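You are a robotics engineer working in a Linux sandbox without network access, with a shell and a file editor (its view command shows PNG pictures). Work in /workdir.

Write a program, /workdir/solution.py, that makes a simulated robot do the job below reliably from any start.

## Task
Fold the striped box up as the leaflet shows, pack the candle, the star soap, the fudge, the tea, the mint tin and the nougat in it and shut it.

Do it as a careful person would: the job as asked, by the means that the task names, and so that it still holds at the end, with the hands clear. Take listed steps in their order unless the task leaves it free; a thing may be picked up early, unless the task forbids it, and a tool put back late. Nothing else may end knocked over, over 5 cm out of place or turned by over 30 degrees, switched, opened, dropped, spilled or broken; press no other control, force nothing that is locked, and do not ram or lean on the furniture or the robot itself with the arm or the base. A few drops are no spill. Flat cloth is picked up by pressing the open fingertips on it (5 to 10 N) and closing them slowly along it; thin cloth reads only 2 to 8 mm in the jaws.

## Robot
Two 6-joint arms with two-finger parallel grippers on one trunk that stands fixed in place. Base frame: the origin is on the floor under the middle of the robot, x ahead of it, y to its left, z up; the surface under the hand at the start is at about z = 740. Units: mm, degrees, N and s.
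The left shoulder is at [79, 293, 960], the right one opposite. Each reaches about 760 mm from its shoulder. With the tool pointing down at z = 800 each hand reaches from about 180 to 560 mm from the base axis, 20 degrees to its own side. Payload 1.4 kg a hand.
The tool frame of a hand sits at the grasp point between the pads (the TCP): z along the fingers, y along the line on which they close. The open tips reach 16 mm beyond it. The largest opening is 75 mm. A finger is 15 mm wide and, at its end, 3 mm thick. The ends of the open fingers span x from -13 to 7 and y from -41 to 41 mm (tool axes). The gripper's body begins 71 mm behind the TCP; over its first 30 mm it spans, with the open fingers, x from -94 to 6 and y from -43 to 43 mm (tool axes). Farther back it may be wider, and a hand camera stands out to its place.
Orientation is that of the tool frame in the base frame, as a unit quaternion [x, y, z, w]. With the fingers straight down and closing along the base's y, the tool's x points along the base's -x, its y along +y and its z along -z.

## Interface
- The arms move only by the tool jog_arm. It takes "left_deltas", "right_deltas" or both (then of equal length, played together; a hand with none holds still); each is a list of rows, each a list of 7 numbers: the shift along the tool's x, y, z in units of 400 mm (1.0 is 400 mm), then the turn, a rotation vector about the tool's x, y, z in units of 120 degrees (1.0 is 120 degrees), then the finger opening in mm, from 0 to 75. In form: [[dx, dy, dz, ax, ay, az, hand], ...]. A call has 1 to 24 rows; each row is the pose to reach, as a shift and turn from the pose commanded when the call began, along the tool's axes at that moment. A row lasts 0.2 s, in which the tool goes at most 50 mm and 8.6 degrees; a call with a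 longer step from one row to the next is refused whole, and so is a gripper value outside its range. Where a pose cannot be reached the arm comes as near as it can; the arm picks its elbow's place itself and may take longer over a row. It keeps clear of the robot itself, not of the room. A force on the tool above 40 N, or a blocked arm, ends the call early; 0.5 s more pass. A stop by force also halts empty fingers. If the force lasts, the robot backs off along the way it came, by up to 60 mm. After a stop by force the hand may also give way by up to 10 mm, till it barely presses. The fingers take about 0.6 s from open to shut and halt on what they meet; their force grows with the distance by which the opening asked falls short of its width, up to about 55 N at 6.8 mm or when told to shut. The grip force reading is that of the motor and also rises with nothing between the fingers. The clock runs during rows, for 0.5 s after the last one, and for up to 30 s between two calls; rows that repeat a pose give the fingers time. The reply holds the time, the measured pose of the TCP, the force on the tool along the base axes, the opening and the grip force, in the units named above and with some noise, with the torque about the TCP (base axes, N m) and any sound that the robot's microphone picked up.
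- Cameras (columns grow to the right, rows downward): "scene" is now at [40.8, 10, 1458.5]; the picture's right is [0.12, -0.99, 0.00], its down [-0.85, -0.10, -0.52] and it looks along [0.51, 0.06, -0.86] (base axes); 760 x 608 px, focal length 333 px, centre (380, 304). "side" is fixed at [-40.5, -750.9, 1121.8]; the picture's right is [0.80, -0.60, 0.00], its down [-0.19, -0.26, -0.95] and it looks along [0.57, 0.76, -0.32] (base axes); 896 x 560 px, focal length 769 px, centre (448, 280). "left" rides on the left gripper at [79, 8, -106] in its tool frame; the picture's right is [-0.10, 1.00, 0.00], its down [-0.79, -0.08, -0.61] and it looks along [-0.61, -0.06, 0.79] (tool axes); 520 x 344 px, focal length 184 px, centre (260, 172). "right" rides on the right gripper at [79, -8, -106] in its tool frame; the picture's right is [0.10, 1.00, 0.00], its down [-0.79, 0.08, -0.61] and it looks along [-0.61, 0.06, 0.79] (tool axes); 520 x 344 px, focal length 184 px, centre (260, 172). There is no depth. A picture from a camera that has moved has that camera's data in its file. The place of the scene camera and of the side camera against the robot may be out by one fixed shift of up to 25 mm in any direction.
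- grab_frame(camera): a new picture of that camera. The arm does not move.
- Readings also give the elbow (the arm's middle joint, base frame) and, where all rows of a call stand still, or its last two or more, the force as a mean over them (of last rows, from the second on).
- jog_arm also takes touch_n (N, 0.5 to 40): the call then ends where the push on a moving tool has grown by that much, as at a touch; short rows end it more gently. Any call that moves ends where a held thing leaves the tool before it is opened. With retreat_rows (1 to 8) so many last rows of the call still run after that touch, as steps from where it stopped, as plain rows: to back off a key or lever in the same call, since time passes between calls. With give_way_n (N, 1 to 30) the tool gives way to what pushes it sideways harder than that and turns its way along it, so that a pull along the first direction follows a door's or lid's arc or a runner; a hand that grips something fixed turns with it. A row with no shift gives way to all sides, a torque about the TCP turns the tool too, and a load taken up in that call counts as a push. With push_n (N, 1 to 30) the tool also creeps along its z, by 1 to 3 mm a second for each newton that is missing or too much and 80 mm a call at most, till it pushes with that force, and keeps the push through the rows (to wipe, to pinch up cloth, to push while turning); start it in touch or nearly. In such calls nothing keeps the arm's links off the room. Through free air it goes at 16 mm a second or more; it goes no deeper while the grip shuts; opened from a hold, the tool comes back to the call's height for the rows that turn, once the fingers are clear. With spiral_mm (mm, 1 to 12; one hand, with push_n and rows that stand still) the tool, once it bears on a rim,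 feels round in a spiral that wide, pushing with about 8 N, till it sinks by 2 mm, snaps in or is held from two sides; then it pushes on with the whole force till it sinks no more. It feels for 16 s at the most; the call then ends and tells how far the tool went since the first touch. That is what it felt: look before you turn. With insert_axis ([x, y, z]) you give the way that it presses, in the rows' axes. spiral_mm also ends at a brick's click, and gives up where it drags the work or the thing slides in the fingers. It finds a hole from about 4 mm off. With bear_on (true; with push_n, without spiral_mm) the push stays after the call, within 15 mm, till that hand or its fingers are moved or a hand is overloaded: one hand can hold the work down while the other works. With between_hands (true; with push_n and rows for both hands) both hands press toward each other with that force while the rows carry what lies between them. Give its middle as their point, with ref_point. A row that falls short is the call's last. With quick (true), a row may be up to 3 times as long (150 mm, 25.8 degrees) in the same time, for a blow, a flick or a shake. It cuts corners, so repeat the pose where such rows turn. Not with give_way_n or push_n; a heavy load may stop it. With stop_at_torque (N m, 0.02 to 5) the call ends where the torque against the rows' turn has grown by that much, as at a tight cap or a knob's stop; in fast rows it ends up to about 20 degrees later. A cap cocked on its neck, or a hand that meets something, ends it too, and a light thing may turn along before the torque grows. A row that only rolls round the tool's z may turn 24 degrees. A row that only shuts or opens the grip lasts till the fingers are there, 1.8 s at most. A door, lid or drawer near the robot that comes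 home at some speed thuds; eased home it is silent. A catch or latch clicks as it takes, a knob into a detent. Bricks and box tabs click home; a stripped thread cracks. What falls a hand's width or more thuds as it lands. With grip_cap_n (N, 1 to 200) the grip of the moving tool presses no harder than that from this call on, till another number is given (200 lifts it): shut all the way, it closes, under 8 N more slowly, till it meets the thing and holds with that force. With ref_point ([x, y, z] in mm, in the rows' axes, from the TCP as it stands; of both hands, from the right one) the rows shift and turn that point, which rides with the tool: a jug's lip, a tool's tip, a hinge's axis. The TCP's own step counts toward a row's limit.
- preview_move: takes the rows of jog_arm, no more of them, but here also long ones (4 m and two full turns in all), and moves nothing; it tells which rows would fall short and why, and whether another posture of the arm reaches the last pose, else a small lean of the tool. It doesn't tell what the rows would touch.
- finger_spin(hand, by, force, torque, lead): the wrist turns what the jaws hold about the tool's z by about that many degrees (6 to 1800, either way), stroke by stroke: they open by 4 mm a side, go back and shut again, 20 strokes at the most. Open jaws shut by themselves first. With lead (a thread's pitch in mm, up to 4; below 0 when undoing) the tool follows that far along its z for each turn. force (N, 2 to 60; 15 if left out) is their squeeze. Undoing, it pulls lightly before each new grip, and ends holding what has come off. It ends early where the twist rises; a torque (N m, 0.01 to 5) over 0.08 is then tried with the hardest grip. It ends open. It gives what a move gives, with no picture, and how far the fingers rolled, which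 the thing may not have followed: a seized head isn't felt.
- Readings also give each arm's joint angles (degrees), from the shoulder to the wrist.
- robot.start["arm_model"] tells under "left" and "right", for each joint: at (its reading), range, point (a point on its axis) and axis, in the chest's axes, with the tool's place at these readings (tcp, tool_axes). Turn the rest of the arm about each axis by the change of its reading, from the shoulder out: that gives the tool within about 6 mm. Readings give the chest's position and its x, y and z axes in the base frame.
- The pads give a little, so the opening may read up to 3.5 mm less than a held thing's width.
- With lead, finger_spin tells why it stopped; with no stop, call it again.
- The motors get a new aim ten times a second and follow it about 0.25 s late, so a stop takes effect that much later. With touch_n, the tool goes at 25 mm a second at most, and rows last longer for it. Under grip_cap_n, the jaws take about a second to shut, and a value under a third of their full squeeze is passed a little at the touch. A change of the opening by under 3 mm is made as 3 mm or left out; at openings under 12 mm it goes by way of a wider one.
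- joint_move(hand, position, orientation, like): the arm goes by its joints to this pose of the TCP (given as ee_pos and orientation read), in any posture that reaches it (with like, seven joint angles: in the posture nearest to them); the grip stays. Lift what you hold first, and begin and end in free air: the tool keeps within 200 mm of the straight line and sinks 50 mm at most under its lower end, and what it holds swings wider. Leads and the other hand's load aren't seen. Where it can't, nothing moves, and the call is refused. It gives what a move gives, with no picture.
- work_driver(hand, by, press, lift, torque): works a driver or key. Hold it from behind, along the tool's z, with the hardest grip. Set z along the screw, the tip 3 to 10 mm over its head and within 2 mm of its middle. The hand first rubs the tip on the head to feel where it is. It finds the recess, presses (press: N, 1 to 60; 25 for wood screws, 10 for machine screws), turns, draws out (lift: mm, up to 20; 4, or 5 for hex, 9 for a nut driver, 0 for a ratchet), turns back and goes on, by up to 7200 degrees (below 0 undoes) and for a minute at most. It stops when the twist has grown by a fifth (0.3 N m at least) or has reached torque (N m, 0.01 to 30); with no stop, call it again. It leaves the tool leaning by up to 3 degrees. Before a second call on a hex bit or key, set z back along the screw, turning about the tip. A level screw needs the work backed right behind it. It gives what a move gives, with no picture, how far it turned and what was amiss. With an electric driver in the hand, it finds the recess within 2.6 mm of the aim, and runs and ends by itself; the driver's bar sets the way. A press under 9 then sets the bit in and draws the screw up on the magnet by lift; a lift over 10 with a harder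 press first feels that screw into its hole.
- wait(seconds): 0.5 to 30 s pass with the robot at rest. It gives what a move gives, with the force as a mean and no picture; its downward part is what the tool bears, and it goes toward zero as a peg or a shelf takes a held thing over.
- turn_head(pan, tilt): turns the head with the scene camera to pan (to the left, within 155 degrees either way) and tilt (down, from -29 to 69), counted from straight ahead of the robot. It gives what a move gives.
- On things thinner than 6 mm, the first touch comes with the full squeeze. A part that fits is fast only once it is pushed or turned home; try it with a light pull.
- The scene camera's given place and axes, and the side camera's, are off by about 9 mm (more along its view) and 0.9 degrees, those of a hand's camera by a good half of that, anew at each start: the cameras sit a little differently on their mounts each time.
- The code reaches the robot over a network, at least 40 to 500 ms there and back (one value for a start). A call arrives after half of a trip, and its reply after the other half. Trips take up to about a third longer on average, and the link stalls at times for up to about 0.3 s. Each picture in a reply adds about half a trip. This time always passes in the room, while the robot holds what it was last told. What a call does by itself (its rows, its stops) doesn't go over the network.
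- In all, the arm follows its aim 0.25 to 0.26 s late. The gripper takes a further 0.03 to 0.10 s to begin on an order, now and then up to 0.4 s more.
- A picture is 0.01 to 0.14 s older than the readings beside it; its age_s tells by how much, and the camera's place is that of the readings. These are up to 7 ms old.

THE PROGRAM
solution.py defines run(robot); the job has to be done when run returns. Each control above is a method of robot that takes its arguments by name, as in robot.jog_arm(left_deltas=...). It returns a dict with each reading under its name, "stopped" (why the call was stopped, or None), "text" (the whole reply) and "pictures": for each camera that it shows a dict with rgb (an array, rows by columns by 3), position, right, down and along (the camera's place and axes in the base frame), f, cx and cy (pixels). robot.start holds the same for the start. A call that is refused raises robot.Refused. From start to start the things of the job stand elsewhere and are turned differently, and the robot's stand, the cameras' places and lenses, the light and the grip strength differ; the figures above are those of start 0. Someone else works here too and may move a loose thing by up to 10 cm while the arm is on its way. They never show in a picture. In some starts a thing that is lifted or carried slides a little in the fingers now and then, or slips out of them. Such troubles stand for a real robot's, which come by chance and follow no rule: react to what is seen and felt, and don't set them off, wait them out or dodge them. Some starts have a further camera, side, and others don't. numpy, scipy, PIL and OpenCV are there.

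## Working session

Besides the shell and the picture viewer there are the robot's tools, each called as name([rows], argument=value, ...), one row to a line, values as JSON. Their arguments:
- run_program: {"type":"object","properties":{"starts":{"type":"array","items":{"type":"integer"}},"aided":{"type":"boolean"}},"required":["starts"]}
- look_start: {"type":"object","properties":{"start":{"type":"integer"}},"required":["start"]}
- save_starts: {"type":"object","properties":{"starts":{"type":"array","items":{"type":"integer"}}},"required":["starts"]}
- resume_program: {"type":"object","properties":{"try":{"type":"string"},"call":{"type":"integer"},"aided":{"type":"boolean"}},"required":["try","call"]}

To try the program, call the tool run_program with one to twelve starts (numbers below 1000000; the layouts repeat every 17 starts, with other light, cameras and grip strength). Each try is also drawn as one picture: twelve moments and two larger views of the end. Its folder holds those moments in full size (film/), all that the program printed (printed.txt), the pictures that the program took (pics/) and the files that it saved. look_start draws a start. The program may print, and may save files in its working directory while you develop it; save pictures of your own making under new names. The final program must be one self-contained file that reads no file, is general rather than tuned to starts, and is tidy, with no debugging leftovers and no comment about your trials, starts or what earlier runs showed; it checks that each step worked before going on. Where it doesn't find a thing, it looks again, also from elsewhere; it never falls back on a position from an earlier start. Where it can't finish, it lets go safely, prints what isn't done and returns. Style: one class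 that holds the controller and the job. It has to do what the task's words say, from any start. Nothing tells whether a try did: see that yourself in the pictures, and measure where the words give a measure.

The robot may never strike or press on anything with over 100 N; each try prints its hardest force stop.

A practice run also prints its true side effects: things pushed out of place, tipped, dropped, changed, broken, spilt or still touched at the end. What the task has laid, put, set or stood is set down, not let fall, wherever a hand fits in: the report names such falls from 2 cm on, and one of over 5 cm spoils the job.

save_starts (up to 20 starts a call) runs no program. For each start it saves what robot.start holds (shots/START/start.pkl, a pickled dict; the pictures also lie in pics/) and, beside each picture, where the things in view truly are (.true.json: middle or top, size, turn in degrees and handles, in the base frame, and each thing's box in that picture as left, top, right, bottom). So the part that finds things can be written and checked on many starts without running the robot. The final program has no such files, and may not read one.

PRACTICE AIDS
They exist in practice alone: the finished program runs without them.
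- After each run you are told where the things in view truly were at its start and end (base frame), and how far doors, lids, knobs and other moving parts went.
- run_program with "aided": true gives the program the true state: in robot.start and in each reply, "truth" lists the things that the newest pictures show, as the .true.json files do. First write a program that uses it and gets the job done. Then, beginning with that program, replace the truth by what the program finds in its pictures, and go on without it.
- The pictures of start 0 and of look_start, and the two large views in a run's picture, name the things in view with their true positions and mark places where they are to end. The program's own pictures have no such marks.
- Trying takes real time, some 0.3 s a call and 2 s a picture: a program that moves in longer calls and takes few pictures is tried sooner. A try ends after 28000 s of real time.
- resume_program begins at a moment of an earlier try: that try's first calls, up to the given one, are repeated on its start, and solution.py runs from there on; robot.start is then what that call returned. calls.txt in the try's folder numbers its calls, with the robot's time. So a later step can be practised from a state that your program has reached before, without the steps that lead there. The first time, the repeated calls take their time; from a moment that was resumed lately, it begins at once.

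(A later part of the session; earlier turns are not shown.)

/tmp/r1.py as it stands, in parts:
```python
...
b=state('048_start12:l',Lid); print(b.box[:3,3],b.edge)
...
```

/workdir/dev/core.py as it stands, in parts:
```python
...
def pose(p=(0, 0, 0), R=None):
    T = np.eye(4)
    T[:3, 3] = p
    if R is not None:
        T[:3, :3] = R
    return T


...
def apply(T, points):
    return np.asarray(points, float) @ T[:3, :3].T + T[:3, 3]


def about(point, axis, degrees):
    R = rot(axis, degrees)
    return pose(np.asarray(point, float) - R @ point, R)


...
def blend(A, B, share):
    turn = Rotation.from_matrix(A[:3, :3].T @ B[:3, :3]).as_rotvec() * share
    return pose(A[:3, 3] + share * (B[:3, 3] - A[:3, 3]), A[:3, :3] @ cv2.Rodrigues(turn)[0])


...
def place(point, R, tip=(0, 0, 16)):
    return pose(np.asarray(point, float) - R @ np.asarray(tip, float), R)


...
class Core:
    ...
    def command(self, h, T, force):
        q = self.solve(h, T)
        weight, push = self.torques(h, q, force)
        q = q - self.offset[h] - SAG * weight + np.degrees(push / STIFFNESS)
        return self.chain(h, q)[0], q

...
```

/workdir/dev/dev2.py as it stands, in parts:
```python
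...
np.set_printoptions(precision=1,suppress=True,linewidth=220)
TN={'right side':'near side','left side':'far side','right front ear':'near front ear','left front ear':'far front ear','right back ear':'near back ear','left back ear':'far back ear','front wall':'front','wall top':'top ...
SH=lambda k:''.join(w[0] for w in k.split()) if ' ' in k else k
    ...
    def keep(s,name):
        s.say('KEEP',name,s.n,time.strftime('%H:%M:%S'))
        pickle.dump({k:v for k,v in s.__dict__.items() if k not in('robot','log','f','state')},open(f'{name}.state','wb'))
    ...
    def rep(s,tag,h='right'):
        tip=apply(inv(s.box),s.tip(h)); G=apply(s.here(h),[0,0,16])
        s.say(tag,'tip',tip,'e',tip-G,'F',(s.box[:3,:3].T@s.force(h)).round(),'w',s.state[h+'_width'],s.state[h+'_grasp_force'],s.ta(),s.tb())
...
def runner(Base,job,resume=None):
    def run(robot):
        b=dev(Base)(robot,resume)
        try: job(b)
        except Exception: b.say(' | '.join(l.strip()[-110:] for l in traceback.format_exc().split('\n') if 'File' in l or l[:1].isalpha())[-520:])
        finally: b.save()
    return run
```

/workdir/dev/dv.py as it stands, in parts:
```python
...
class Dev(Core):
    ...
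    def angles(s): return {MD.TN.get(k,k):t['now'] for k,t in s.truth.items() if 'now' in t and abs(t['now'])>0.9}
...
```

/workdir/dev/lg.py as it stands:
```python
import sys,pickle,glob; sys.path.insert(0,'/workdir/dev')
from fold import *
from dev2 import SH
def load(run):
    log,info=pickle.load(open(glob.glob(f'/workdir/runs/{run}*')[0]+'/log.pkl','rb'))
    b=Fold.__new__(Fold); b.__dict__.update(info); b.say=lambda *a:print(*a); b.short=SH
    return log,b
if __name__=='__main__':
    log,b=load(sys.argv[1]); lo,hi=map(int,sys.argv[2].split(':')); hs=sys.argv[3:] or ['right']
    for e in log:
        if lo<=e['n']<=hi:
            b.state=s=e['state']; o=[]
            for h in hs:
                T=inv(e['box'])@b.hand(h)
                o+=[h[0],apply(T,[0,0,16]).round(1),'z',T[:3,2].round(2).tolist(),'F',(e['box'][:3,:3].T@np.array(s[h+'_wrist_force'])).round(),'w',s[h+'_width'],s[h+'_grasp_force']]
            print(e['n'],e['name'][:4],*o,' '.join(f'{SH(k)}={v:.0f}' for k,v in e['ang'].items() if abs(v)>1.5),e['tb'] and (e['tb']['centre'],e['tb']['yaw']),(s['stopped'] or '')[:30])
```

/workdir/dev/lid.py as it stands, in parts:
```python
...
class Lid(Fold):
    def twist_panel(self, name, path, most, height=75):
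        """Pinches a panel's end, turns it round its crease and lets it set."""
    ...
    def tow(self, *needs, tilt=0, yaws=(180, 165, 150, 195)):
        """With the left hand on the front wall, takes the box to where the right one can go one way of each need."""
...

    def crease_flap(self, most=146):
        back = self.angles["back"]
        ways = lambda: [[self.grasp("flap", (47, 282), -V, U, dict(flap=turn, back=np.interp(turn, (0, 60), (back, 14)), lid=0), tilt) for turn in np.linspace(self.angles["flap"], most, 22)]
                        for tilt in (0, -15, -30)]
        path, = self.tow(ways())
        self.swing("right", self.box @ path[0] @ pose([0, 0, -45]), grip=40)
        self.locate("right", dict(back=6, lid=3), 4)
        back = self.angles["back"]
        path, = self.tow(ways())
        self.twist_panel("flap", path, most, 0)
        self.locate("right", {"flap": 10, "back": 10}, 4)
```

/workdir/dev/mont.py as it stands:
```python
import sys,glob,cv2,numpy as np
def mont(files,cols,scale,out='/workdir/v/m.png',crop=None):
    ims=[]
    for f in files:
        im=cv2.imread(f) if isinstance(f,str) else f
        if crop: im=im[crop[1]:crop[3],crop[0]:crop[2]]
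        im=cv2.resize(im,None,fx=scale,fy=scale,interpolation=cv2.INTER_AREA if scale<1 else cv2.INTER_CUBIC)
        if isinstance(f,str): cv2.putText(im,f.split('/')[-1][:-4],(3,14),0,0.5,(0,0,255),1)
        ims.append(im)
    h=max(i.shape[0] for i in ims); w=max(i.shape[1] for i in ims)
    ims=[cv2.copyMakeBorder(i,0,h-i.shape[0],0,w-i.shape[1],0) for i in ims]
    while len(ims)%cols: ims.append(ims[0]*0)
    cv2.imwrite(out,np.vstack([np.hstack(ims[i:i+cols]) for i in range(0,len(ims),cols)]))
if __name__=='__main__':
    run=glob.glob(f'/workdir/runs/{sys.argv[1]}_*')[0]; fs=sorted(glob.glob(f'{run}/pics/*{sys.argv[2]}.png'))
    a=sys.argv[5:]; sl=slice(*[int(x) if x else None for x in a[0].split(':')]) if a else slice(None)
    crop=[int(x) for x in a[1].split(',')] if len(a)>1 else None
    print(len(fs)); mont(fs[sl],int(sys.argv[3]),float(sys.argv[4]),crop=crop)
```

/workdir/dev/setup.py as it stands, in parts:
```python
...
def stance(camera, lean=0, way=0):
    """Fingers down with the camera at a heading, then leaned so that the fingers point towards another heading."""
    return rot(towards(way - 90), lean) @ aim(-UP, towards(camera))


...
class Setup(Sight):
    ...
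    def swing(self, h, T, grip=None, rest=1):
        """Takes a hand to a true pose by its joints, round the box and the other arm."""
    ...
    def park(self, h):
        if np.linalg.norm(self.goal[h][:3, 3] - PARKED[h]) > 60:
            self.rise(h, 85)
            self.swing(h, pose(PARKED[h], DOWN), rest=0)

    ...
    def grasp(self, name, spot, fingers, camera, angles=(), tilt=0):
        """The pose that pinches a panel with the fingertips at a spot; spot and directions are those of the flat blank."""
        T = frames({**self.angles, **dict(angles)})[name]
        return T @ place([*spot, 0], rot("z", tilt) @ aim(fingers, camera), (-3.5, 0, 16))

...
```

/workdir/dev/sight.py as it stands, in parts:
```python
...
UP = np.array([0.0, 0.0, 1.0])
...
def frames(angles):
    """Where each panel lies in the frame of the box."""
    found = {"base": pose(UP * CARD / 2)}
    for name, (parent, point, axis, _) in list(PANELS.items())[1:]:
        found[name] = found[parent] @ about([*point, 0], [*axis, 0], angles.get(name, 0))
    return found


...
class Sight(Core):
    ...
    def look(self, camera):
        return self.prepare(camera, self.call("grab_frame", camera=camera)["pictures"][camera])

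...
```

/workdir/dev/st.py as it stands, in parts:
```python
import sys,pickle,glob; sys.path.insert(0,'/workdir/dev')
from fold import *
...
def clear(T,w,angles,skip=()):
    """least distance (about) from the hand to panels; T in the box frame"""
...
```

```bash
cd /workdir; python -c "
import sys,glob; sys.path.insert(0,'dev')
from mont import *
fs=sorted(glob.glob('runs/053*/pics/*right.png'))+[cv2.imread(f)[120:464,120:640] for f in sorted(glob.glob('runs/053*/pics/*side.png'))]; mont(fs,3,1.0)"; cat dev/ov.py
```

```text
from lg import *
from mont import mont
def overlay(b,view,C,angles):
    im=np.ascontiguousarray(view['rgb'][...,::-1].clip(0,255).astype(np.uint8)); im=cv2.resize(im,None,fx=1.5,fy=1.5)
    names,points,pixels,across,placed=b.silhouette(view,C,angles)
    if len(points):
        shift,found,op=b.edges(view,pixels,across,3)
        for p,s,f,o in zip(pixels,shift,found,op):
            cv2.circle(im,(p*1.5+.5).astype(int),2,(255,0,0) if not o else (0,160,0) if f and abs(s)<1.5 else (0,0,255),-1)
    return im
def views(run,ns=None):
    log,b=load(run); b.tang=lambda:{}
    for i,e in enumerate(log):
        if e['pic'] and e['name']=='grab_frame' and (ns is None or e['n'] in ns):
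            b.state=e['state']; b.box=e['box']; b.angles=dict(e['angles']); cam=next(iter(e['pic']))
            yield b,e,b.prepare(cam,e['pic'][cam]),log[min(i+1,len(log)-1)]
if __name__=='__main__':
    ims=[]
    for spec in sys.argv[1:]:
        run,ns=spec.split(':')
        for b,e,view,nx in views(run,[int(n) for n in ns.split(',')]):
            ims.append(cv2.putText(overlay(b,view,inv(nx['box'])@b.camera(view),nx['angles']),f"{run} {e['n']}",(5,20),0,0.7,(0,0,255),2))
    mont(ims,2,1)
```

View /workdir/v/m.png

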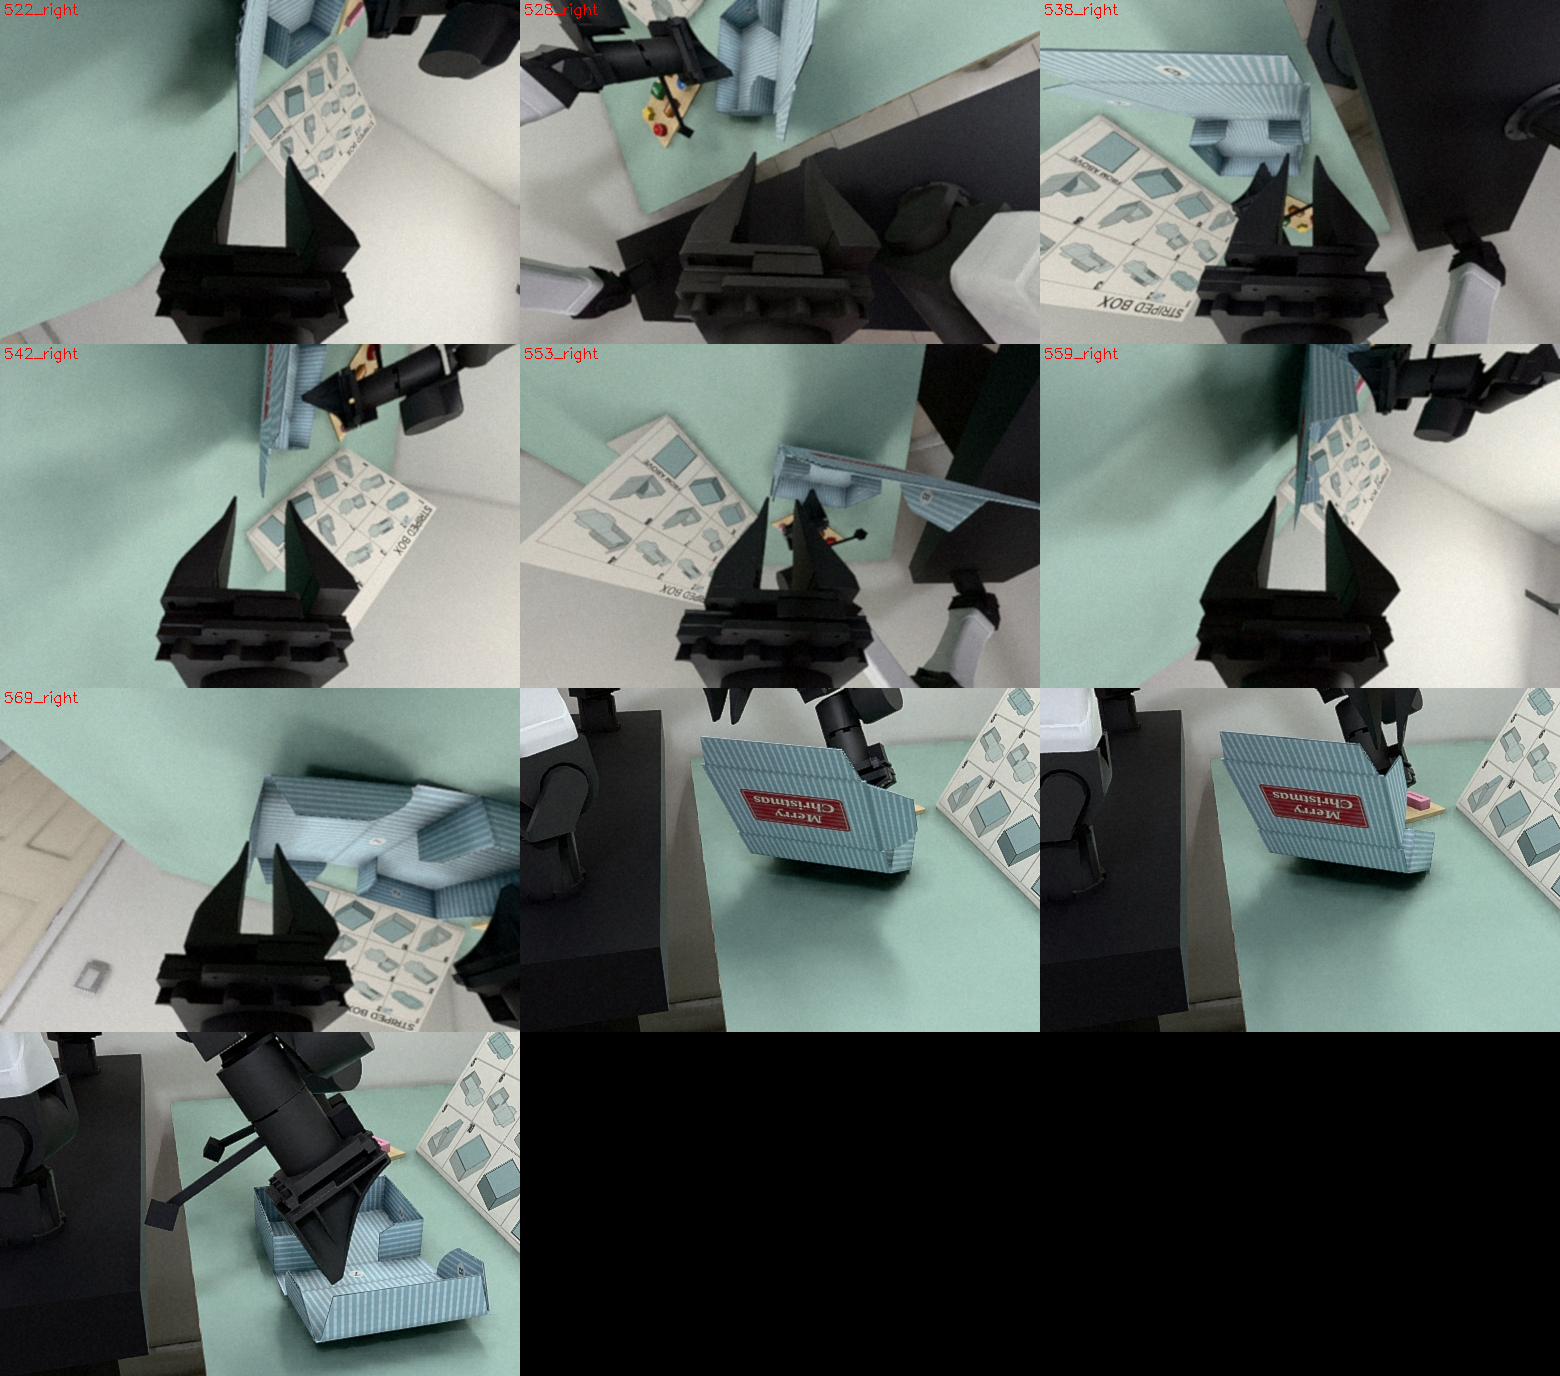

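```bash
cd /workdir; python - <<'EOF_PY'
p='/workdir/dev/lid.py'; s=open(p).read()
s=s[:s.index('    def crease_flap(')]+'''    def crease_flap(self, most=120):
        back = self.angles["back"]
        path, = self.tow([[self.grasp("flap", (25 + 1.4 * tilt, 282), -V, U, dict(flap=turn, back=np.interp(turn, (0, 60), (back, 22))), tilt)
                           for turn in np.linspace(self.angles["flap"], most, 18)] for tilt in (0, -15, -25)])
        self.twist_panel("flap", path, most, 0)

    def squeeze_flap(self):
        """One finger pushes the lid upright and the flap down; then the fingers press the two flat together."""
        back, flap = self.angles["back"], self.angles["flap"]
        on_flap = lambda u, back, flap: apply(frames(dict(back=back, flap=flap))["flap"], [u, 287, -2])
        ways = []
        for lean in 10, 20:
            for u in -30, 0:
                R = stance(0, lean, 270)
                way = [place(on_flap(u, *angles), R, (-3.5, 27, 16)) for angles in [*np.linspace((back - 7, flap), (91, flap), 12), *np.linspace((91, flap), (91, 132), 7)]]
                ways.append(way + [self.grasp("lid", (u, 222), -V, U, dict(back=90 - lean, lid=0)) @ pose([0, y, 0]) for y in (6, 0)])
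        path, = self.tow(ways)
        self.swing("right", self.box @ pose(UP * 40) @ path[0], grip=50)
        self.go("right", path[:12], step=15)
        self.look("right"); self.rep("upright")
        self.go("right", path[12:19], step=15)
        self.look("right"); self.rep("wiped")
        self.go("right", path[19], step=15)
        self.look("right"); self.rep("wiped")
        self.go("right", path[20], grip=0, rest=8, grip_cap_n=20)
        self.look("right"); self.rep("squeezed"); self.look("side")
        lower = about([0, 69.5, 0], U, back - 75) @ path[20]
        self.go("right", [blend(path[20], lower, 0.5), lower])
        self.angles["flap"] = 102
        self.go("right", lower @ pose([0, 30, 0]), grip=75, rest=3, grip_cap_n=200)
        self.go("right", lower @ pose([0, 30, -50]), step=15, rest=1)

    def lid_ways(self):
        """The shut fingers take the lid up by its front edge and then press it down."""
        def spot(u, back, lid):
            T = frames(dict(back=back, lid=lid))["lid"]
            return apply(T, [u, 254, -1]) + 3 * V - 14 * UP if back + lid < 90 else apply(T, [u, 240, -3])
        stages = [*np.linspace((self.angles["back"] - 8, 0), (90, 0), 12), *np.linspace((90, 0), (90, 90), 19)[1:]]
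        return [[place(spot(u, *stage), stance(0, lean, 270)) for stage in stages] for lean in (25, 15) for u in (0, -30)]
'''
open(p,'w').write(s)
EOF_PY
cat > solution.py <<'EOF_S'
import sys; sys.path.insert(0,'/workdir/dev')
from dev2 import *
from lid import *
def job(b):
    hold=place([0, -67, 24], rot("y", 15) @ stance(0), (-3.5, 0, 16))
    b.box=b.goal['left']@inv(hold); b.angles.update({'near wing':86,'far wing':86,'back':33,'lid':2})
    b.crease_flap(); b.look('right'); b.rep('flap'); b.keep('n')
    b.squeeze_flap(); b.park('right'); b.look('side'); b.look('scene'); b.rep('flap'); b.keep('o')
run=runner(Lid,job,'053_start12:far')
EOF_S
```

```text
(no output)
```

resume_program(try="053_start12", call=495, aided=true)

```text
start 12: the program ran to its end; ended at 1075 s after 30 calls; force stops 0; side effects: treats front is still touched; treats inner is still touched; picture: runs/054_start12/film.png
truly, at the start (base frame, mm): striped box middle [349.0, -190.0, 741.0], turned 172.0 degrees; candle middle [415.0, 219.0, 759.0], turned 26.0 degrees; striped box inside top [349.0, -192.0, 742.0], turned 172.0 degrees; star soap middle [479.0, 247.0, 758.0], turned 13.0 degrees; fudge middle [444.0, 144.0, 758.0], turned 109.0 degrees; tea middle [509.0, 170.0, 759.0], turned 28.0 degrees; mint tin middle [474.0, 70.0, 758.0], turned 10.0 degrees; nougat middle [539.0, 96.0, 758.0], turned 116.0 degrees; striped box front wall middle [363.0, -96.0, 741.0], turned to -0.0 degrees (shut 90.0, open 0.0); striped box wall top middle [367.0, -68.0, 741.0], turned to -0.0 degrees (shut 90.0, open 0.0); striped box inner wall middle [371.0, -40.0, 741.0], turned to -0.0 degrees (shut 90.0, open 0.0); striped box right front ear middle [248.0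, -78.0, 741.0], turned to -0.0 degrees (shut 90.0, open 0.0); striped box right side middle [233.0, -173.0, 741.0], turned to -0.0 degrees (shut 90.0, open 0.0); treats board middle [477.0, 157.0, 744.0], turned 22.0 degrees; striped box left front ear middle [479.0, -112.0, 741.0], turned to -0.0 degrees (shut 90.0, open 0.0); striped box left side middle [465.0, -207.0, 741.0], turned to -0.0 degrees (shut 90.0, open 0.0)
truly, at the end (base frame, mm): striped box middle [415.0, -121.0, 742.0], turned 150.0 degrees; striped box inside top [414.0, -122.0, 743.0], turned 150.0 degrees; star soap middle [479.0, 247.0, 758.0], turned 13.0 degrees; fudge middle [444.0, 144.0, 758.0], turned 109.0 degrees; tea middle [509.0, 170.0, 759.0], turned 28.0 degrees; mint tin middle [474.0, 70.0, 758.0], turned 10.0 degrees; nougat middle [539.0, 96.0, 758.0], turned 116.0 degrees; striped box inner wall middle [447.0, -65.0, 768.0], turned to 92.0 degrees (shut 90.0, open 0.0); striped box front wall middle [449.0, -61.0, 768.0], turned to 89.7 degrees (shut 90.0, open 0.0); striped box wall top middle [448.0, -63.0, 794.0], turned to 88.5 degrees (shut 90.0, open 0.0); striped box right front ear middle [394.0, -32.0, 768.0], turned to 89.6 degrees (shut 90.0, open 0.0); striped box right side middle [335.0, -76.0, 768.0], turned to 89.2 degrees (shut 90.0, open 0.0); striped box left side middle [494.0, -166.0, 767.0], turned to 89.2 degrees (shut 90.0, open 0.0); striped box right back ear middle [325.0, -150.0, 768.0], turned to 84.5 degrees (shut 90.0, open 0.0); striped box left back ear middle [435.0, -213.0, 767.0], turned to 84.4 degrees (shut 90.0, open 0.0); striped box back wall middle [368.0, -203.0, 751.0], turned to 21.7 degrees (shut 90.0, open 0.0)
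truly, parts that move: striped box front wall turns from 90 (shut) to 0 (open) degrees: -0 at the start, -0 to 90 on the way, 89.7 at the end; striped box wall top turns from 90 (shut) to 0 (open) degrees: -0 at the start, -0 to 89.9 on the way, 88.5 at the end; striped box inner wall turns from 90 (shut) to 0 (open) degrees: -0 at the start, -0 to 92 on the way, 92 at the end; striped box right front ear turns from 90 (shut) to 0 (open) degrees: -0 at the start, -0 to 89.6 on the way, 89.6 at the end; striped box right side turns from 90 (shut) to 0 (open) degrees: -0 at the start, -0 to 89.2 on the way, 89.2 at the end; striped box left front ear turns from 90 (shut) to 0 (open) degrees: -0 at the start, -0 to -0 on the way, -0 at the end; striped box left side turns from 90 (shut) to 0 (open) degrees: -0 at the start, -0 to 89.3 on the way, 89.2 at the end; striped box lid flap turns from 90 (shut) to 0 (open) degrees: 0.1 at the start, -8.4 to 115.7 on the way, 61.5 at the end
```

```bash
cd /workdir; dev/L 054
```

```text
054_start12
495 1023s tow [400. -120.] 150.0
501 1037s pinched tip [29. 243.5 121.8] e [0.5 -1.2 0.9] F [-1. 0. 0.] w 1.4 25.6 back=32 nw=86 fw=86 nbe=85 fbe=85 [413 -129 5 y149 t3]
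503 1044s twisted tip [30.5 219.4 96.6] e [2. 3.3 6. ] F [1. 4. 2.] w 1.4 25.3 back=32 flap=116 lid=3 nw=86 fw=86 nbe=85 fbe=85 [414 -121 1 y150 t1]
507 1048s flap tip [30.2 235.4 131.3] e [1.7 1.1 -0.6] F [0. 1. -2.] w 20.5 0.0 back=32 flap=64 lid=2 nw=86 fw=86 nbe=85 fbe=85 [415 -122 1 y150 t1]
507 1048s KEEP n 507 11:53:34
512 1058s upright tip [-26.4 66.6 199.3] e [0.1 4.1 5.9] F [2. 3. -2.] w 50.4 0.0 back=29 flap=64 lid=2 nw=86 fw=86 nbe=84 fbe=84 [415 -121 1 y150 t0]
514 1061s wiped tip [-26.5 69.6 165.1] e [-0. 2.2 5.6] F [0. -1. 2.] w 50.4 0.1 back=29 flap=64 lid=2 nw=86 fw=86 nbe=84 fbe=84 [415 -121 1 y150 t0]
516 1062s wiped tip [-26.3 92.2 155.5] e [0.2 2.1 3.6] F [-2. -2. 0.] w 50.4 0.0 back=29 flap=64 nw=86 fw=86 nbe=84 fbe=84 [415 -121 1 y150 t0]
518 1065s squeezed tip [-27. 97.5 154.7] e [-0.5 1.6 3.8] F [-1. -1. 0.] w 17.3 0.0 back=29 flap=64 nw=86 fw=86 nbe=84 fbe=84 [415 -121 1 y150 t0]
525 1074s flap tip [-69.6 424.6 218.2] e [0.5 3.2 -5.8] F [-5. 0. 1.] w 74.9 0.0 back=22 flap=62 nw=86 fw=86 nbe=84 fbe=84 [415 -121 1 y150 t0]
525 1074s KEEP o 525 11:54:04
```

```bash
cd /workdir; python -c "
import sys,glob; sys.path.insert(0,'dev')
from mont import *
fs=sorted(glob.glob('runs/054*/pics/*right.png'))+[cv2.imread(f)[120:464,120:640] for f in sorted(glob.glob('runs/054*/pics/*side.png'))]+[cv2.imread(f)[120:464,120:640] for f in sorted(glob.glob('runs/054*/pics/*scene.png'))]; mont(fs,4,.9)"
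```

```text
(no output)
```

View /workdir/v/m.png

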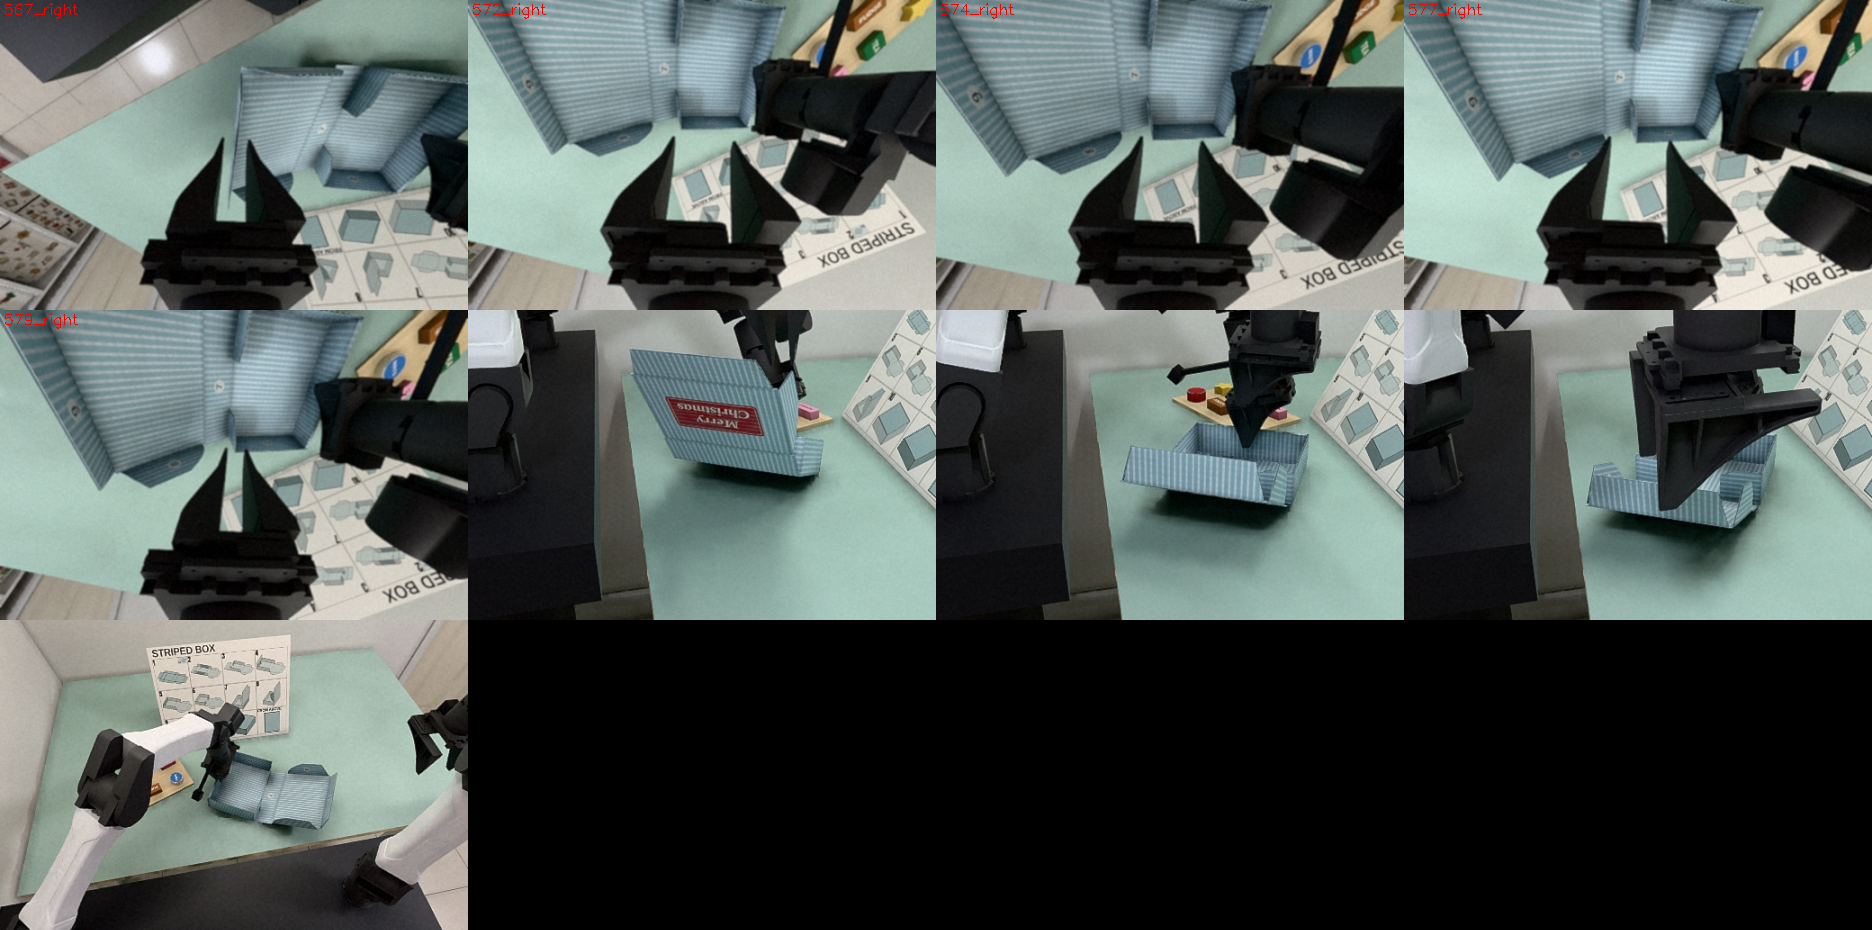

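```bash
cd /workdir; python - <<'EOF_PY'
p='/workdir/dev/lid.py'; s=open(p).read()
s=s[:s.index('    def crease_flap(')]+'''    def crease_flap(self, most=138):
        back = self.angles["back"]
        twists = [[self.grasp("flap", (25 + 1.4 * tilt, 282), -V, U, dict(flap=turn, back=np.interp(turn, (0, 60), (back, 20))), tilt)
                   for turn in np.linspace(self.angles["flap"], most, 20)] for tilt in (0, -12)]
        path, _ = self.tow(twists, self.wipe_ways())
        self.twist_panel("flap", path, most, 0)

    def wipe_ways(self):
        """One finger pushes the flap on down as the hand goes along the lid, till both lie between the fingers."""
        return [[self.grasp("lid", (0, v), -V, U, {}, tilt) @ pose([0, ahead, 0]) for v, ahead in ((280, 4), (254, 4), (222, 4), (222, 0))] for tilt in (0, -15)]

    def squeeze_flap(self):
        path, = self.tow(self.wipe_ways())
        self.swing("right", self.box @ path[0] @ pose([0, 0, -30]), grip=48)
        self.go("right", path[:2], step=12)
        self.look("right"); self.rep("wiped")
        self.go("right", path[2], step=12)
        self.look("right"); self.rep("wiped")
        self.go("right", path[3], grip=0, rest=10, grip_cap_n=20)
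        self.look("right"); self.rep("squeezed"); self.look("side")
        self.angles["flap"] = 102
        self.go("right", path[3] @ pose([0, 20, 0]), grip=60, rest=2, grip_cap_n=200)
        self.go("right", path[3] @ pose([0, 20, -55]), step=15, rest=1)

'''+s[s.index('    def lid_ways('):]
open(p,'w').write(s)
EOF_PY
cat > /tmp/r5.py <<'EOF_PY'
exec(open('/tmp/r1.py').read().split("yaws=(180")[0])
A=dict(b.angles,back=20); A.update({'near wing':86,'far wing':86})
for t in (0,-12,-20):
    print(t,[clear(b.grasp('flap',(25+1.4*t,282),-V,U,{'flap':k,'back':20},t),1.5,dict(A,flap=k),['flap']) for k in(100,120,138,146)])
EOF_PY
python /tmp/r5.py
```

```text
[ 373.9 -202.3  740. ] 207.0
0 [(25, 'fing lid'), (19, 'fing lid'), (14, 'fing lid'), (12, 'body far back ear')]
-12 [(20, 'fing lid'), (16, 'fing lid'), (12, 'fing lid'), (10, 'fing lid')]
-20 [(17, 'fing lid'), (14, 'fing lid'), (11, 'fing lid'), (7, 'cam near wing')]
```

resume_program(try="053_start12", call=495, aided=true)

```text
start 12: the program ran to its end; ended at 1023 s after 0 calls; force stops 0; side effects: treats front is still touched; treats inner is still touched; picture: runs/055_start12/film.png
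truly, at the start (base frame, mm): striped box middle [349.0, -190.0, 741.0], turned 172.0 degrees; candle middle [415.0, 219.0, 759.0], turned 26.0 degrees; striped box inside top [349.0, -192.0, 742.0], turned 172.0 degrees; star soap middle [479.0, 247.0, 758.0], turned 13.0 degrees; fudge middle [444.0, 144.0, 758.0], turned 109.0 degrees; tea middle [509.0, 170.0, 759.0], turned 28.0 degrees; mint tin middle [474.0, 70.0, 758.0], turned 10.0 degrees; nougat middle [539.0, 96.0, 758.0], turned 116.0 degrees; striped box front wall middle [363.0, -96.0, 741.0], turned to -0.0 degrees (shut 90.0, open 0.0); striped box wall top middle [367.0, -68.0, 741.0], turned to -0.0 degrees (shut 90.0, open 0.0); striped box inner wall middle [371.0, -40.0, 741.0], turned to -0.0 degrees (shut 90.0, open 0.0); striped box right front ear middle [248.0, -78.0, 741.0], turned to -0.0 degrees (shut 90.0, open 0.0); striped box right side middle [233.0, -173.0, 741.0], turned to -0.0 degrees (shut 90.0, open 0.0); treats board middle [477.0, 157.0, 744.0], turned 22.0 degrees; striped box left front ear middle [479.0, -112.0, 741.0], turned to -0.0 degrees (shut 90.0, open 0.0); striped box left side middle [465.0, -207.0, 741.0], turned to -0.0 degrees (shut 90.0, open 0.0)
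truly, at the end (base frame, mm): striped box middle [376.0, -133.0, 769.0], turned 148.0 degrees; candle middle [415.0, 219.0, 759.0], turned 26.0 degrees; striped box inside top [376.0, -134.0, 770.0], turned 148.0 degrees; star soap middle [479.0, 247.0, 758.0], turned 13.0 degrees; fudge middle [444.0, 144.0, 758.0], turned 109.0 degrees; tea middle [509.0, 170.0, 759.0], turned 28.0 degrees; mint tin middle [474.0, 70.0, 758.0], turned 10.0 degrees; nougat middle [539.0, 96.0, 758.0], turned 116.0 degrees; striped box inner wall middle [414.0, -73.0, 767.0], turned to 91.8 degrees (shut 90.0, open 0.0); striped box front wall middle [416.0, -70.0, 765.0], turned to 89.5 degrees (shut 90.0, open 0.0); striped box wall top middle [420.0, -63.0, 789.0], turned to 88.7 degrees (shut 90.0, open 0.0); striped box right front ear middle [362.0, -39.0, 766.0], turned to 89.6 degrees (shut 90.0, open 0.0); striped box left lid wing middle [391.0, -278.0, 909.0], turned to 86.1 degrees (shut 90.0, open 0.0); striped box lid flap middle [281.0, -285.0, 967.0], turned to -1.3 degrees (shut 90.0, open 0.0); striped box right side middle [305.0, -76.0, 793.0], turned to 89.2 degrees (shut 90.0, open 0.0); striped box left side middle [459.0, -173.0, 793.0], turned to 89.2 degrees (shut 90.0, open 0.0)
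truly, parts that move: striped box front wall turns from 90 (shut) to 0 (open) degrees: -0 at the start, -0 to 89.5 on the way, 89.5 at the end; striped box wall top turns from 90 (shut) to 0 (open) degrees: -0 at the start, -0 to 88.7 on the way, 88.7 at the end; striped box inner wall turns from 90 (shut) to 0 (open) degrees: -0 at the start, -0 to 91.8 on the way, 91.8 at the end; striped box right front ear turns from 90 (shut) to 0 (open) degrees: -0 at the start, -0 to 89.6 on the way, 89.6 at the end; striped box right side turns from 90 (shut) to 0 (open) degrees: -0 at the start, -0 to 89.2 on the way, 89.2 at the end; striped box left front ear turns from 90 (shut) to 0 (open) degrees: -0 at the start, -0 to -0 on the way, -0 at the end; striped box left side turns from 90 (shut) to 0 (open) degrees: -0 at the start, -0 to 89.2 on the way, 89.2 at the end; striped box left lid wing turns from 90 (shut) to 0 (open) degrees: 86.1 at the start, 86.1 to 86.1 on the way, 86.1 at the end
```

```bash
cd /workdir; dev/L 055;  python -c "
import sys,glob; sys.path.insert(0,'dev')
from mont import *
fs=sorted(glob.glob('runs/055*/pics/*right.png'))+[cv2.imread(f)[120:464,120:640] for f in sorted(glob.glob('runs/055*/pics/*side.png'))[1:]]; mont(fs,3,.8)"
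```

```text
055_start12
495 1023s | dev2 41, in run | File "solution.py", line 7, in job | lid 101, in crease_flap | lid 59, in tow | core.Trouble: there is no place for the box where the hands can work on itTraceback (most recent call last):
  File "<string>", line 4, in <module>
    fs=sorted(glob.glob('runs/055*/pics/*right.png'))+[cv2.imread(f)[120:464,120:640] for f in sorted(glob.glob('runs/055*/pics/*side.png'))[1:]]; mont(fs,3,.8)
                                                                                                                                                   ~~~~^^^^^^^^^
  File "/workdir/dev/mont.py", line 10, in mont
    h=max(i.shape[0] for i in ims); w=max(i.shape[1] for i in ims)
ValueError: max() iterable argument is empty
```

View /workdir/v/m.png

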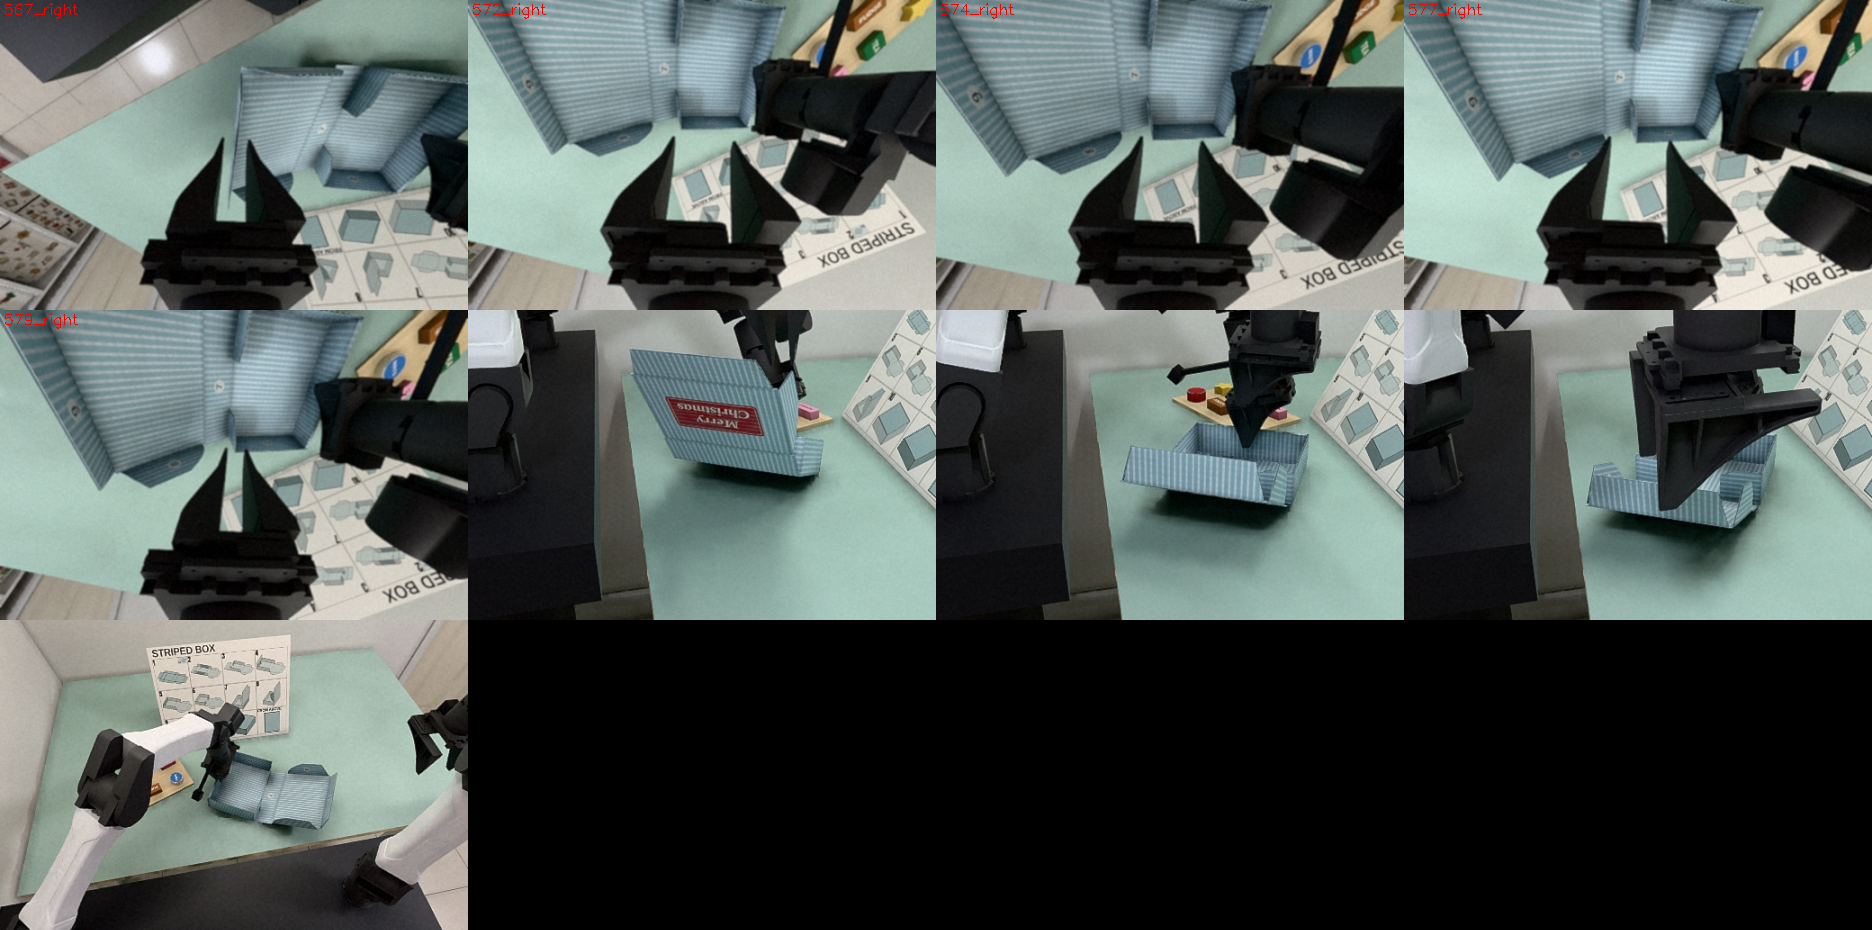

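```bash
cd /workdir; cat > /tmp/r5.py <<'EOF_PY'
exec(open('/tmp/r1.py').read().split("yaws=(180")[0])
for yaw in (180,165,150):
  for xy in ((380,-120),(380,-180)):
    box=pose([*xy,TABLE],rot('z',yaw))
    for t in (0,-12):
        o=[]
        for k,bk in ((0,34),(110,20),(125,20),(138,20),(138,10)):
            T=box@b.grasp('flap',(25+1.4*t,282),-V,U,{'flap':k,'back':bk},t)
            q=b.command('right',T,np.zeros(3))[1]; lim=b.arm['right']['range']; m=np.minimum(q-lim[:,0],lim[:,1]-q)
            o.append(f"J{m.argmin()+1}:{m.min():.0f} g{b.gap(box@hold(0,15),T):.0f}/{b.gap(box@hold(-55,15),T):.0f}")
        print(yaw,xy,t,' | '.join(o))
EOF_PY
python /tmp/r5.py
```

```text
[ 373.9 -202.3  740. ] 207.0
180 (380, -120) 0 J4:1 g268/276 | J4:40 g93/94 | J4:31 g54/49 | J4:16 g28/15 | J5:32 g54/46
180 (380, -120) -12 J4:15 g267/273 | J5:45 g89/97 | J5:31 g49/58 | J5:20 g19/17 | J5:28 g49/55
180 (380, -180) 0 J4:-12 g268/276 | J5:46 g93/102 | J5:32 g55/60 | J5:21 g31/28 | J5:29 g56/58
180 (380, -180) -12 J4:0 g267/273 | J5:47 g89/106 | J5:31 g51/64 | J5:18 g26/42 | J5:28 g53/65
165 (380, -120) 0 J4:19 g268/276 | J4:31 g93/86 | J4:18 g47/31 | J4:4 g16/-5 | J4:22 g44/30
165 (380, -120) -12 J4:33 g267/273 | J4:43 g89/92 | J4:30 g38/34 | J4:14 g1/-6 | J5:34 g34/31
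165 (380, -180) 0 J4:8 g268/276 | J4:40 g93/102 | J4:29 g53/55 | J4:15 g25/7 | J4:34 g51/44
165 (380, -180) -12 J4:19 g267/273 | J5:45 g89/106 | J5:32 g47/63 | J5:23 g13/13 | J5:29 g44/55
150 (380, -120) 0 J4:33 g268/276 | J4:24 g82/99 | J4:11 g30/28 | J4:-0 g-3/-22 | J4:15 g25/13
150 (380, -120) -12 J3:31 g267/273 | J4:31 g75/98 | J4:17 g17/34 | J4:4 g-20/-20 | J4:21 g14/16
150 (380, -180) 0 J4:22 g268/276 | J4:31 g90/102 | J4:19 g40/39 | J4:7 g9/-12 | J4:23 g37/24
150 (380, -180) -12 J4:33 g267/273 | J4:41 g85/106 | J4:28 g29/47 | J4:14 g-8/-12 | J4:32 g26/29
```

```bash
cd /workdir; sed -i 's/def crease_flap(self, most=138)/def crease_flap(self, most=136)/; s/back=np.interp(turn, (0, 60), (back, 20))/back=np.interp(turn, (0, most), (back, 12))/; s/path, _ = self.tow(twists, self.wipe_ways())/path, = self.tow(twists)/' dev/lid.py
```

```text
(no output)
```

resume_program(try="053_start12", call=495, aided=true)

```text
start 12: the program ran to its end; ended at 1043 s after 9 calls; force stops 0; side effects: treats front is still touched; treats inner is still touched; treats flap is still touched; picture: runs/056_start12/film.png
truly, at the start (base frame, mm): striped box middle [349.0, -190.0, 741.0], turned 172.0 degrees; candle middle [415.0, 219.0, 759.0], turned 26.0 degrees; striped box inside top [349.0, -192.0, 742.0], turned 172.0 degrees; star soap middle [479.0, 247.0, 758.0], turned 13.0 degrees; fudge middle [444.0, 144.0, 758.0], turned 109.0 degrees; tea middle [509.0, 170.0, 759.0], turned 28.0 degrees; mint tin middle [474.0, 70.0, 758.0], turned 10.0 degrees; nougat middle [539.0, 96.0, 758.0], turned 116.0 degrees; striped box front wall middle [363.0, -96.0, 741.0], turned to -0.0 degrees (shut 90.0, open 0.0); striped box wall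 top middle [367.0, -68.0, 741.0], turned to -0.0 degrees (shut 90.0, open 0.0); striped box inner wall middle [371.0, -40.0, 741.0], turned to -0.0 degrees (shut 90.0, open 0.0); striped box right front ear middle [248.0, -78.0, 741.0], turned to -0.0 degrees (shut 90.0, open 0.0); striped box right side middle [233.0, -173.0, 741.0], turned to -0.0 degrees (shut 90.0, open 0.0); treats board middle [477.0, 157.0, 744.0], turned 22.0 degrees; striped box left front ear middle [479.0, -112.0, 741.0], turned to -0.0 degrees (shut 90.0, open 0.0); striped box left side middle [465.0, -207.0, 741.0], turned to -0.0 degrees (shut 90.0, open 0.0)
truly, at the end (base frame, mm): striped box middle [364.0, -182.0, 743.0], turned 166.0 degrees; striped box inside top [364.0, -183.0, 744.0], turned 166.0 degrees; mint tin middle [474.0, 70.0, 758.0], turned 10.0 degrees; nougat middle [539.0, 96.0, 758.0], turned 116.0 degrees; striped box front wall middle [382.0, -114.0, 769.0], turned to 90.0 degrees (shut 90.0, open 0.0); striped box wall top middle [382.0, -117.0, 795.0], turned to 88.7 degrees (shut 90.0, open 0.0); striped box lid flap middle [310.0, -405.0, 799.0], turned to 131.1 degrees (shut 90.0, open 0.0); striped box right front ear middle [321.0, -101.0, 770.0], turned to 89.6 degrees (shut 90.0, open 0.0); striped box lid middle [320.0, -361.0, 770.0], turned to 2.3 degrees (shut 90.0, open 0.0); striped box right lid wing middle [235.0, -338.0, 792.0], turned to 86.3 degrees (shut 90.0, open 0.0); striped box right side middle [276.0, -159.0, 771.0], turned to 89.2 degrees (shut 90.0, open 0.0); striped box left side middle [453.0, -204.0, 767.0], turned to 89.2 degrees (shut 90.0, open 0.0); striped box left lid wing middle [407.0, -381.0, 788.0], turned to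 86.0 degrees (shut 90.0, open 0.0); striped box back wall middle [341.0, -274.0, 748.0], turned to 12.0 degrees (shut 90.0, open 0.0); striped box right back ear middle [286.0, -234.0, 770.0], turned to 84.5 degrees (shut 90.0, open 0.0); striped box left back ear middle [410.0, -265.0, 768.0], turned to 84.4 degrees (shut 90.0, open 0.0)
truly, parts that move: striped box front wall turns from 90 (shut) to 0 (open) degrees: -0 at the start, -0 to 90 on the way, 90 at the end; striped box wall top turns from 90 (shut) to 0 (open) degrees: -0 at the start, -0 to 88.8 on the way, 88.7 at the end; striped box inner wall turns from 90 (shut) to 0 (open) degrees: -0 at the start, -0 to 91.8 on the way, 91.8 at the end; striped box right front ear turns from 90 (shut) to 0 (open) degrees: -0 at the start, -0 to 89.6 on the way, 89.6 at the end; striped box right side turns from 90 (shut) to 0 (open) degrees: -0 at the start, -0 to 89.2 on the way, 89.2 at the end; striped box left front ear turns from 90 (shut) to 0 (open) degrees: -0 at the start, -0 to -0 on the way, -0 at the end; striped box left side turns from 90 (shut) to 0 (open) degrees: -0 at the start, -0 to 89.2 on the way, 89.2 at the end; striped box left lid wing turns from 90 (shut) to 0 (open) degrees: 86.1 at the start, 86 to 86.1 on the way, 86 at the end
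```

```bash
cd /workdir; dev/L 056; cat > dev/M <<'EOF_S'
#!/usr/bin/env python
# montage of a run's pictures: M RUN cols scale [lo:hi]
import sys,glob; sys.path.insert(0,'/workdir/dev')
from mont import *
fs=sorted(glob.glob(f'/workdir/runs/{sys.argv[1]}*/pics/*.png'))
if len(sys.argv)>4: fs=fs[slice(*[int(x) if x else None for x in sys.argv[4].split(':')])]
ims=[]
for f in fs:
    im=cv2.imread(f)
    if im.shape[0]>344: im=np.ascontiguousarray(im[120:464,120:640])
    ims.append(cv2.putText(im,f.split('/')[-1][:-4],(3,18),0,0.7,(0,0,255),2))
print(len(ims)); mont(ims or [np.zeros((9,9,3),np.uint8)],int(sys.argv[2]),float(sys.argv[3]))
EOF_S
chmod +x dev/M; dev/M 056 3 0.8 1:
```

```text
056_start12
495 1023s tow [340. -180.] 165.0
501 1037s pinched tip [12.3 242.7 120.5] e [0.7 -1.4 -0. ] F [0. -0. -0.] w 1.4 25.1 back=83 nw=86 fw=86 nbe=85 fbe=85 [364 -182 3 y166 t2]
502 1041s # ['right hand out of reach, approached as far as the arm can: row 19 (row 19: the arm would meet the other arm; short by 6.0 mm and 4.0 degrees)']
504 1043s | dev2 41, in run | File "solution.py", line 7, in job | lid 102, in crease_flap | lid 14, in twist_panel | setup 100, in go | core 234, in move | core 206, in play | ched as far as the arm can: row 19 (row 19: the arm would meet the other arm; short by 6.0 mm and 4.0 degrees)
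0
```

View /workdir/v/m.png

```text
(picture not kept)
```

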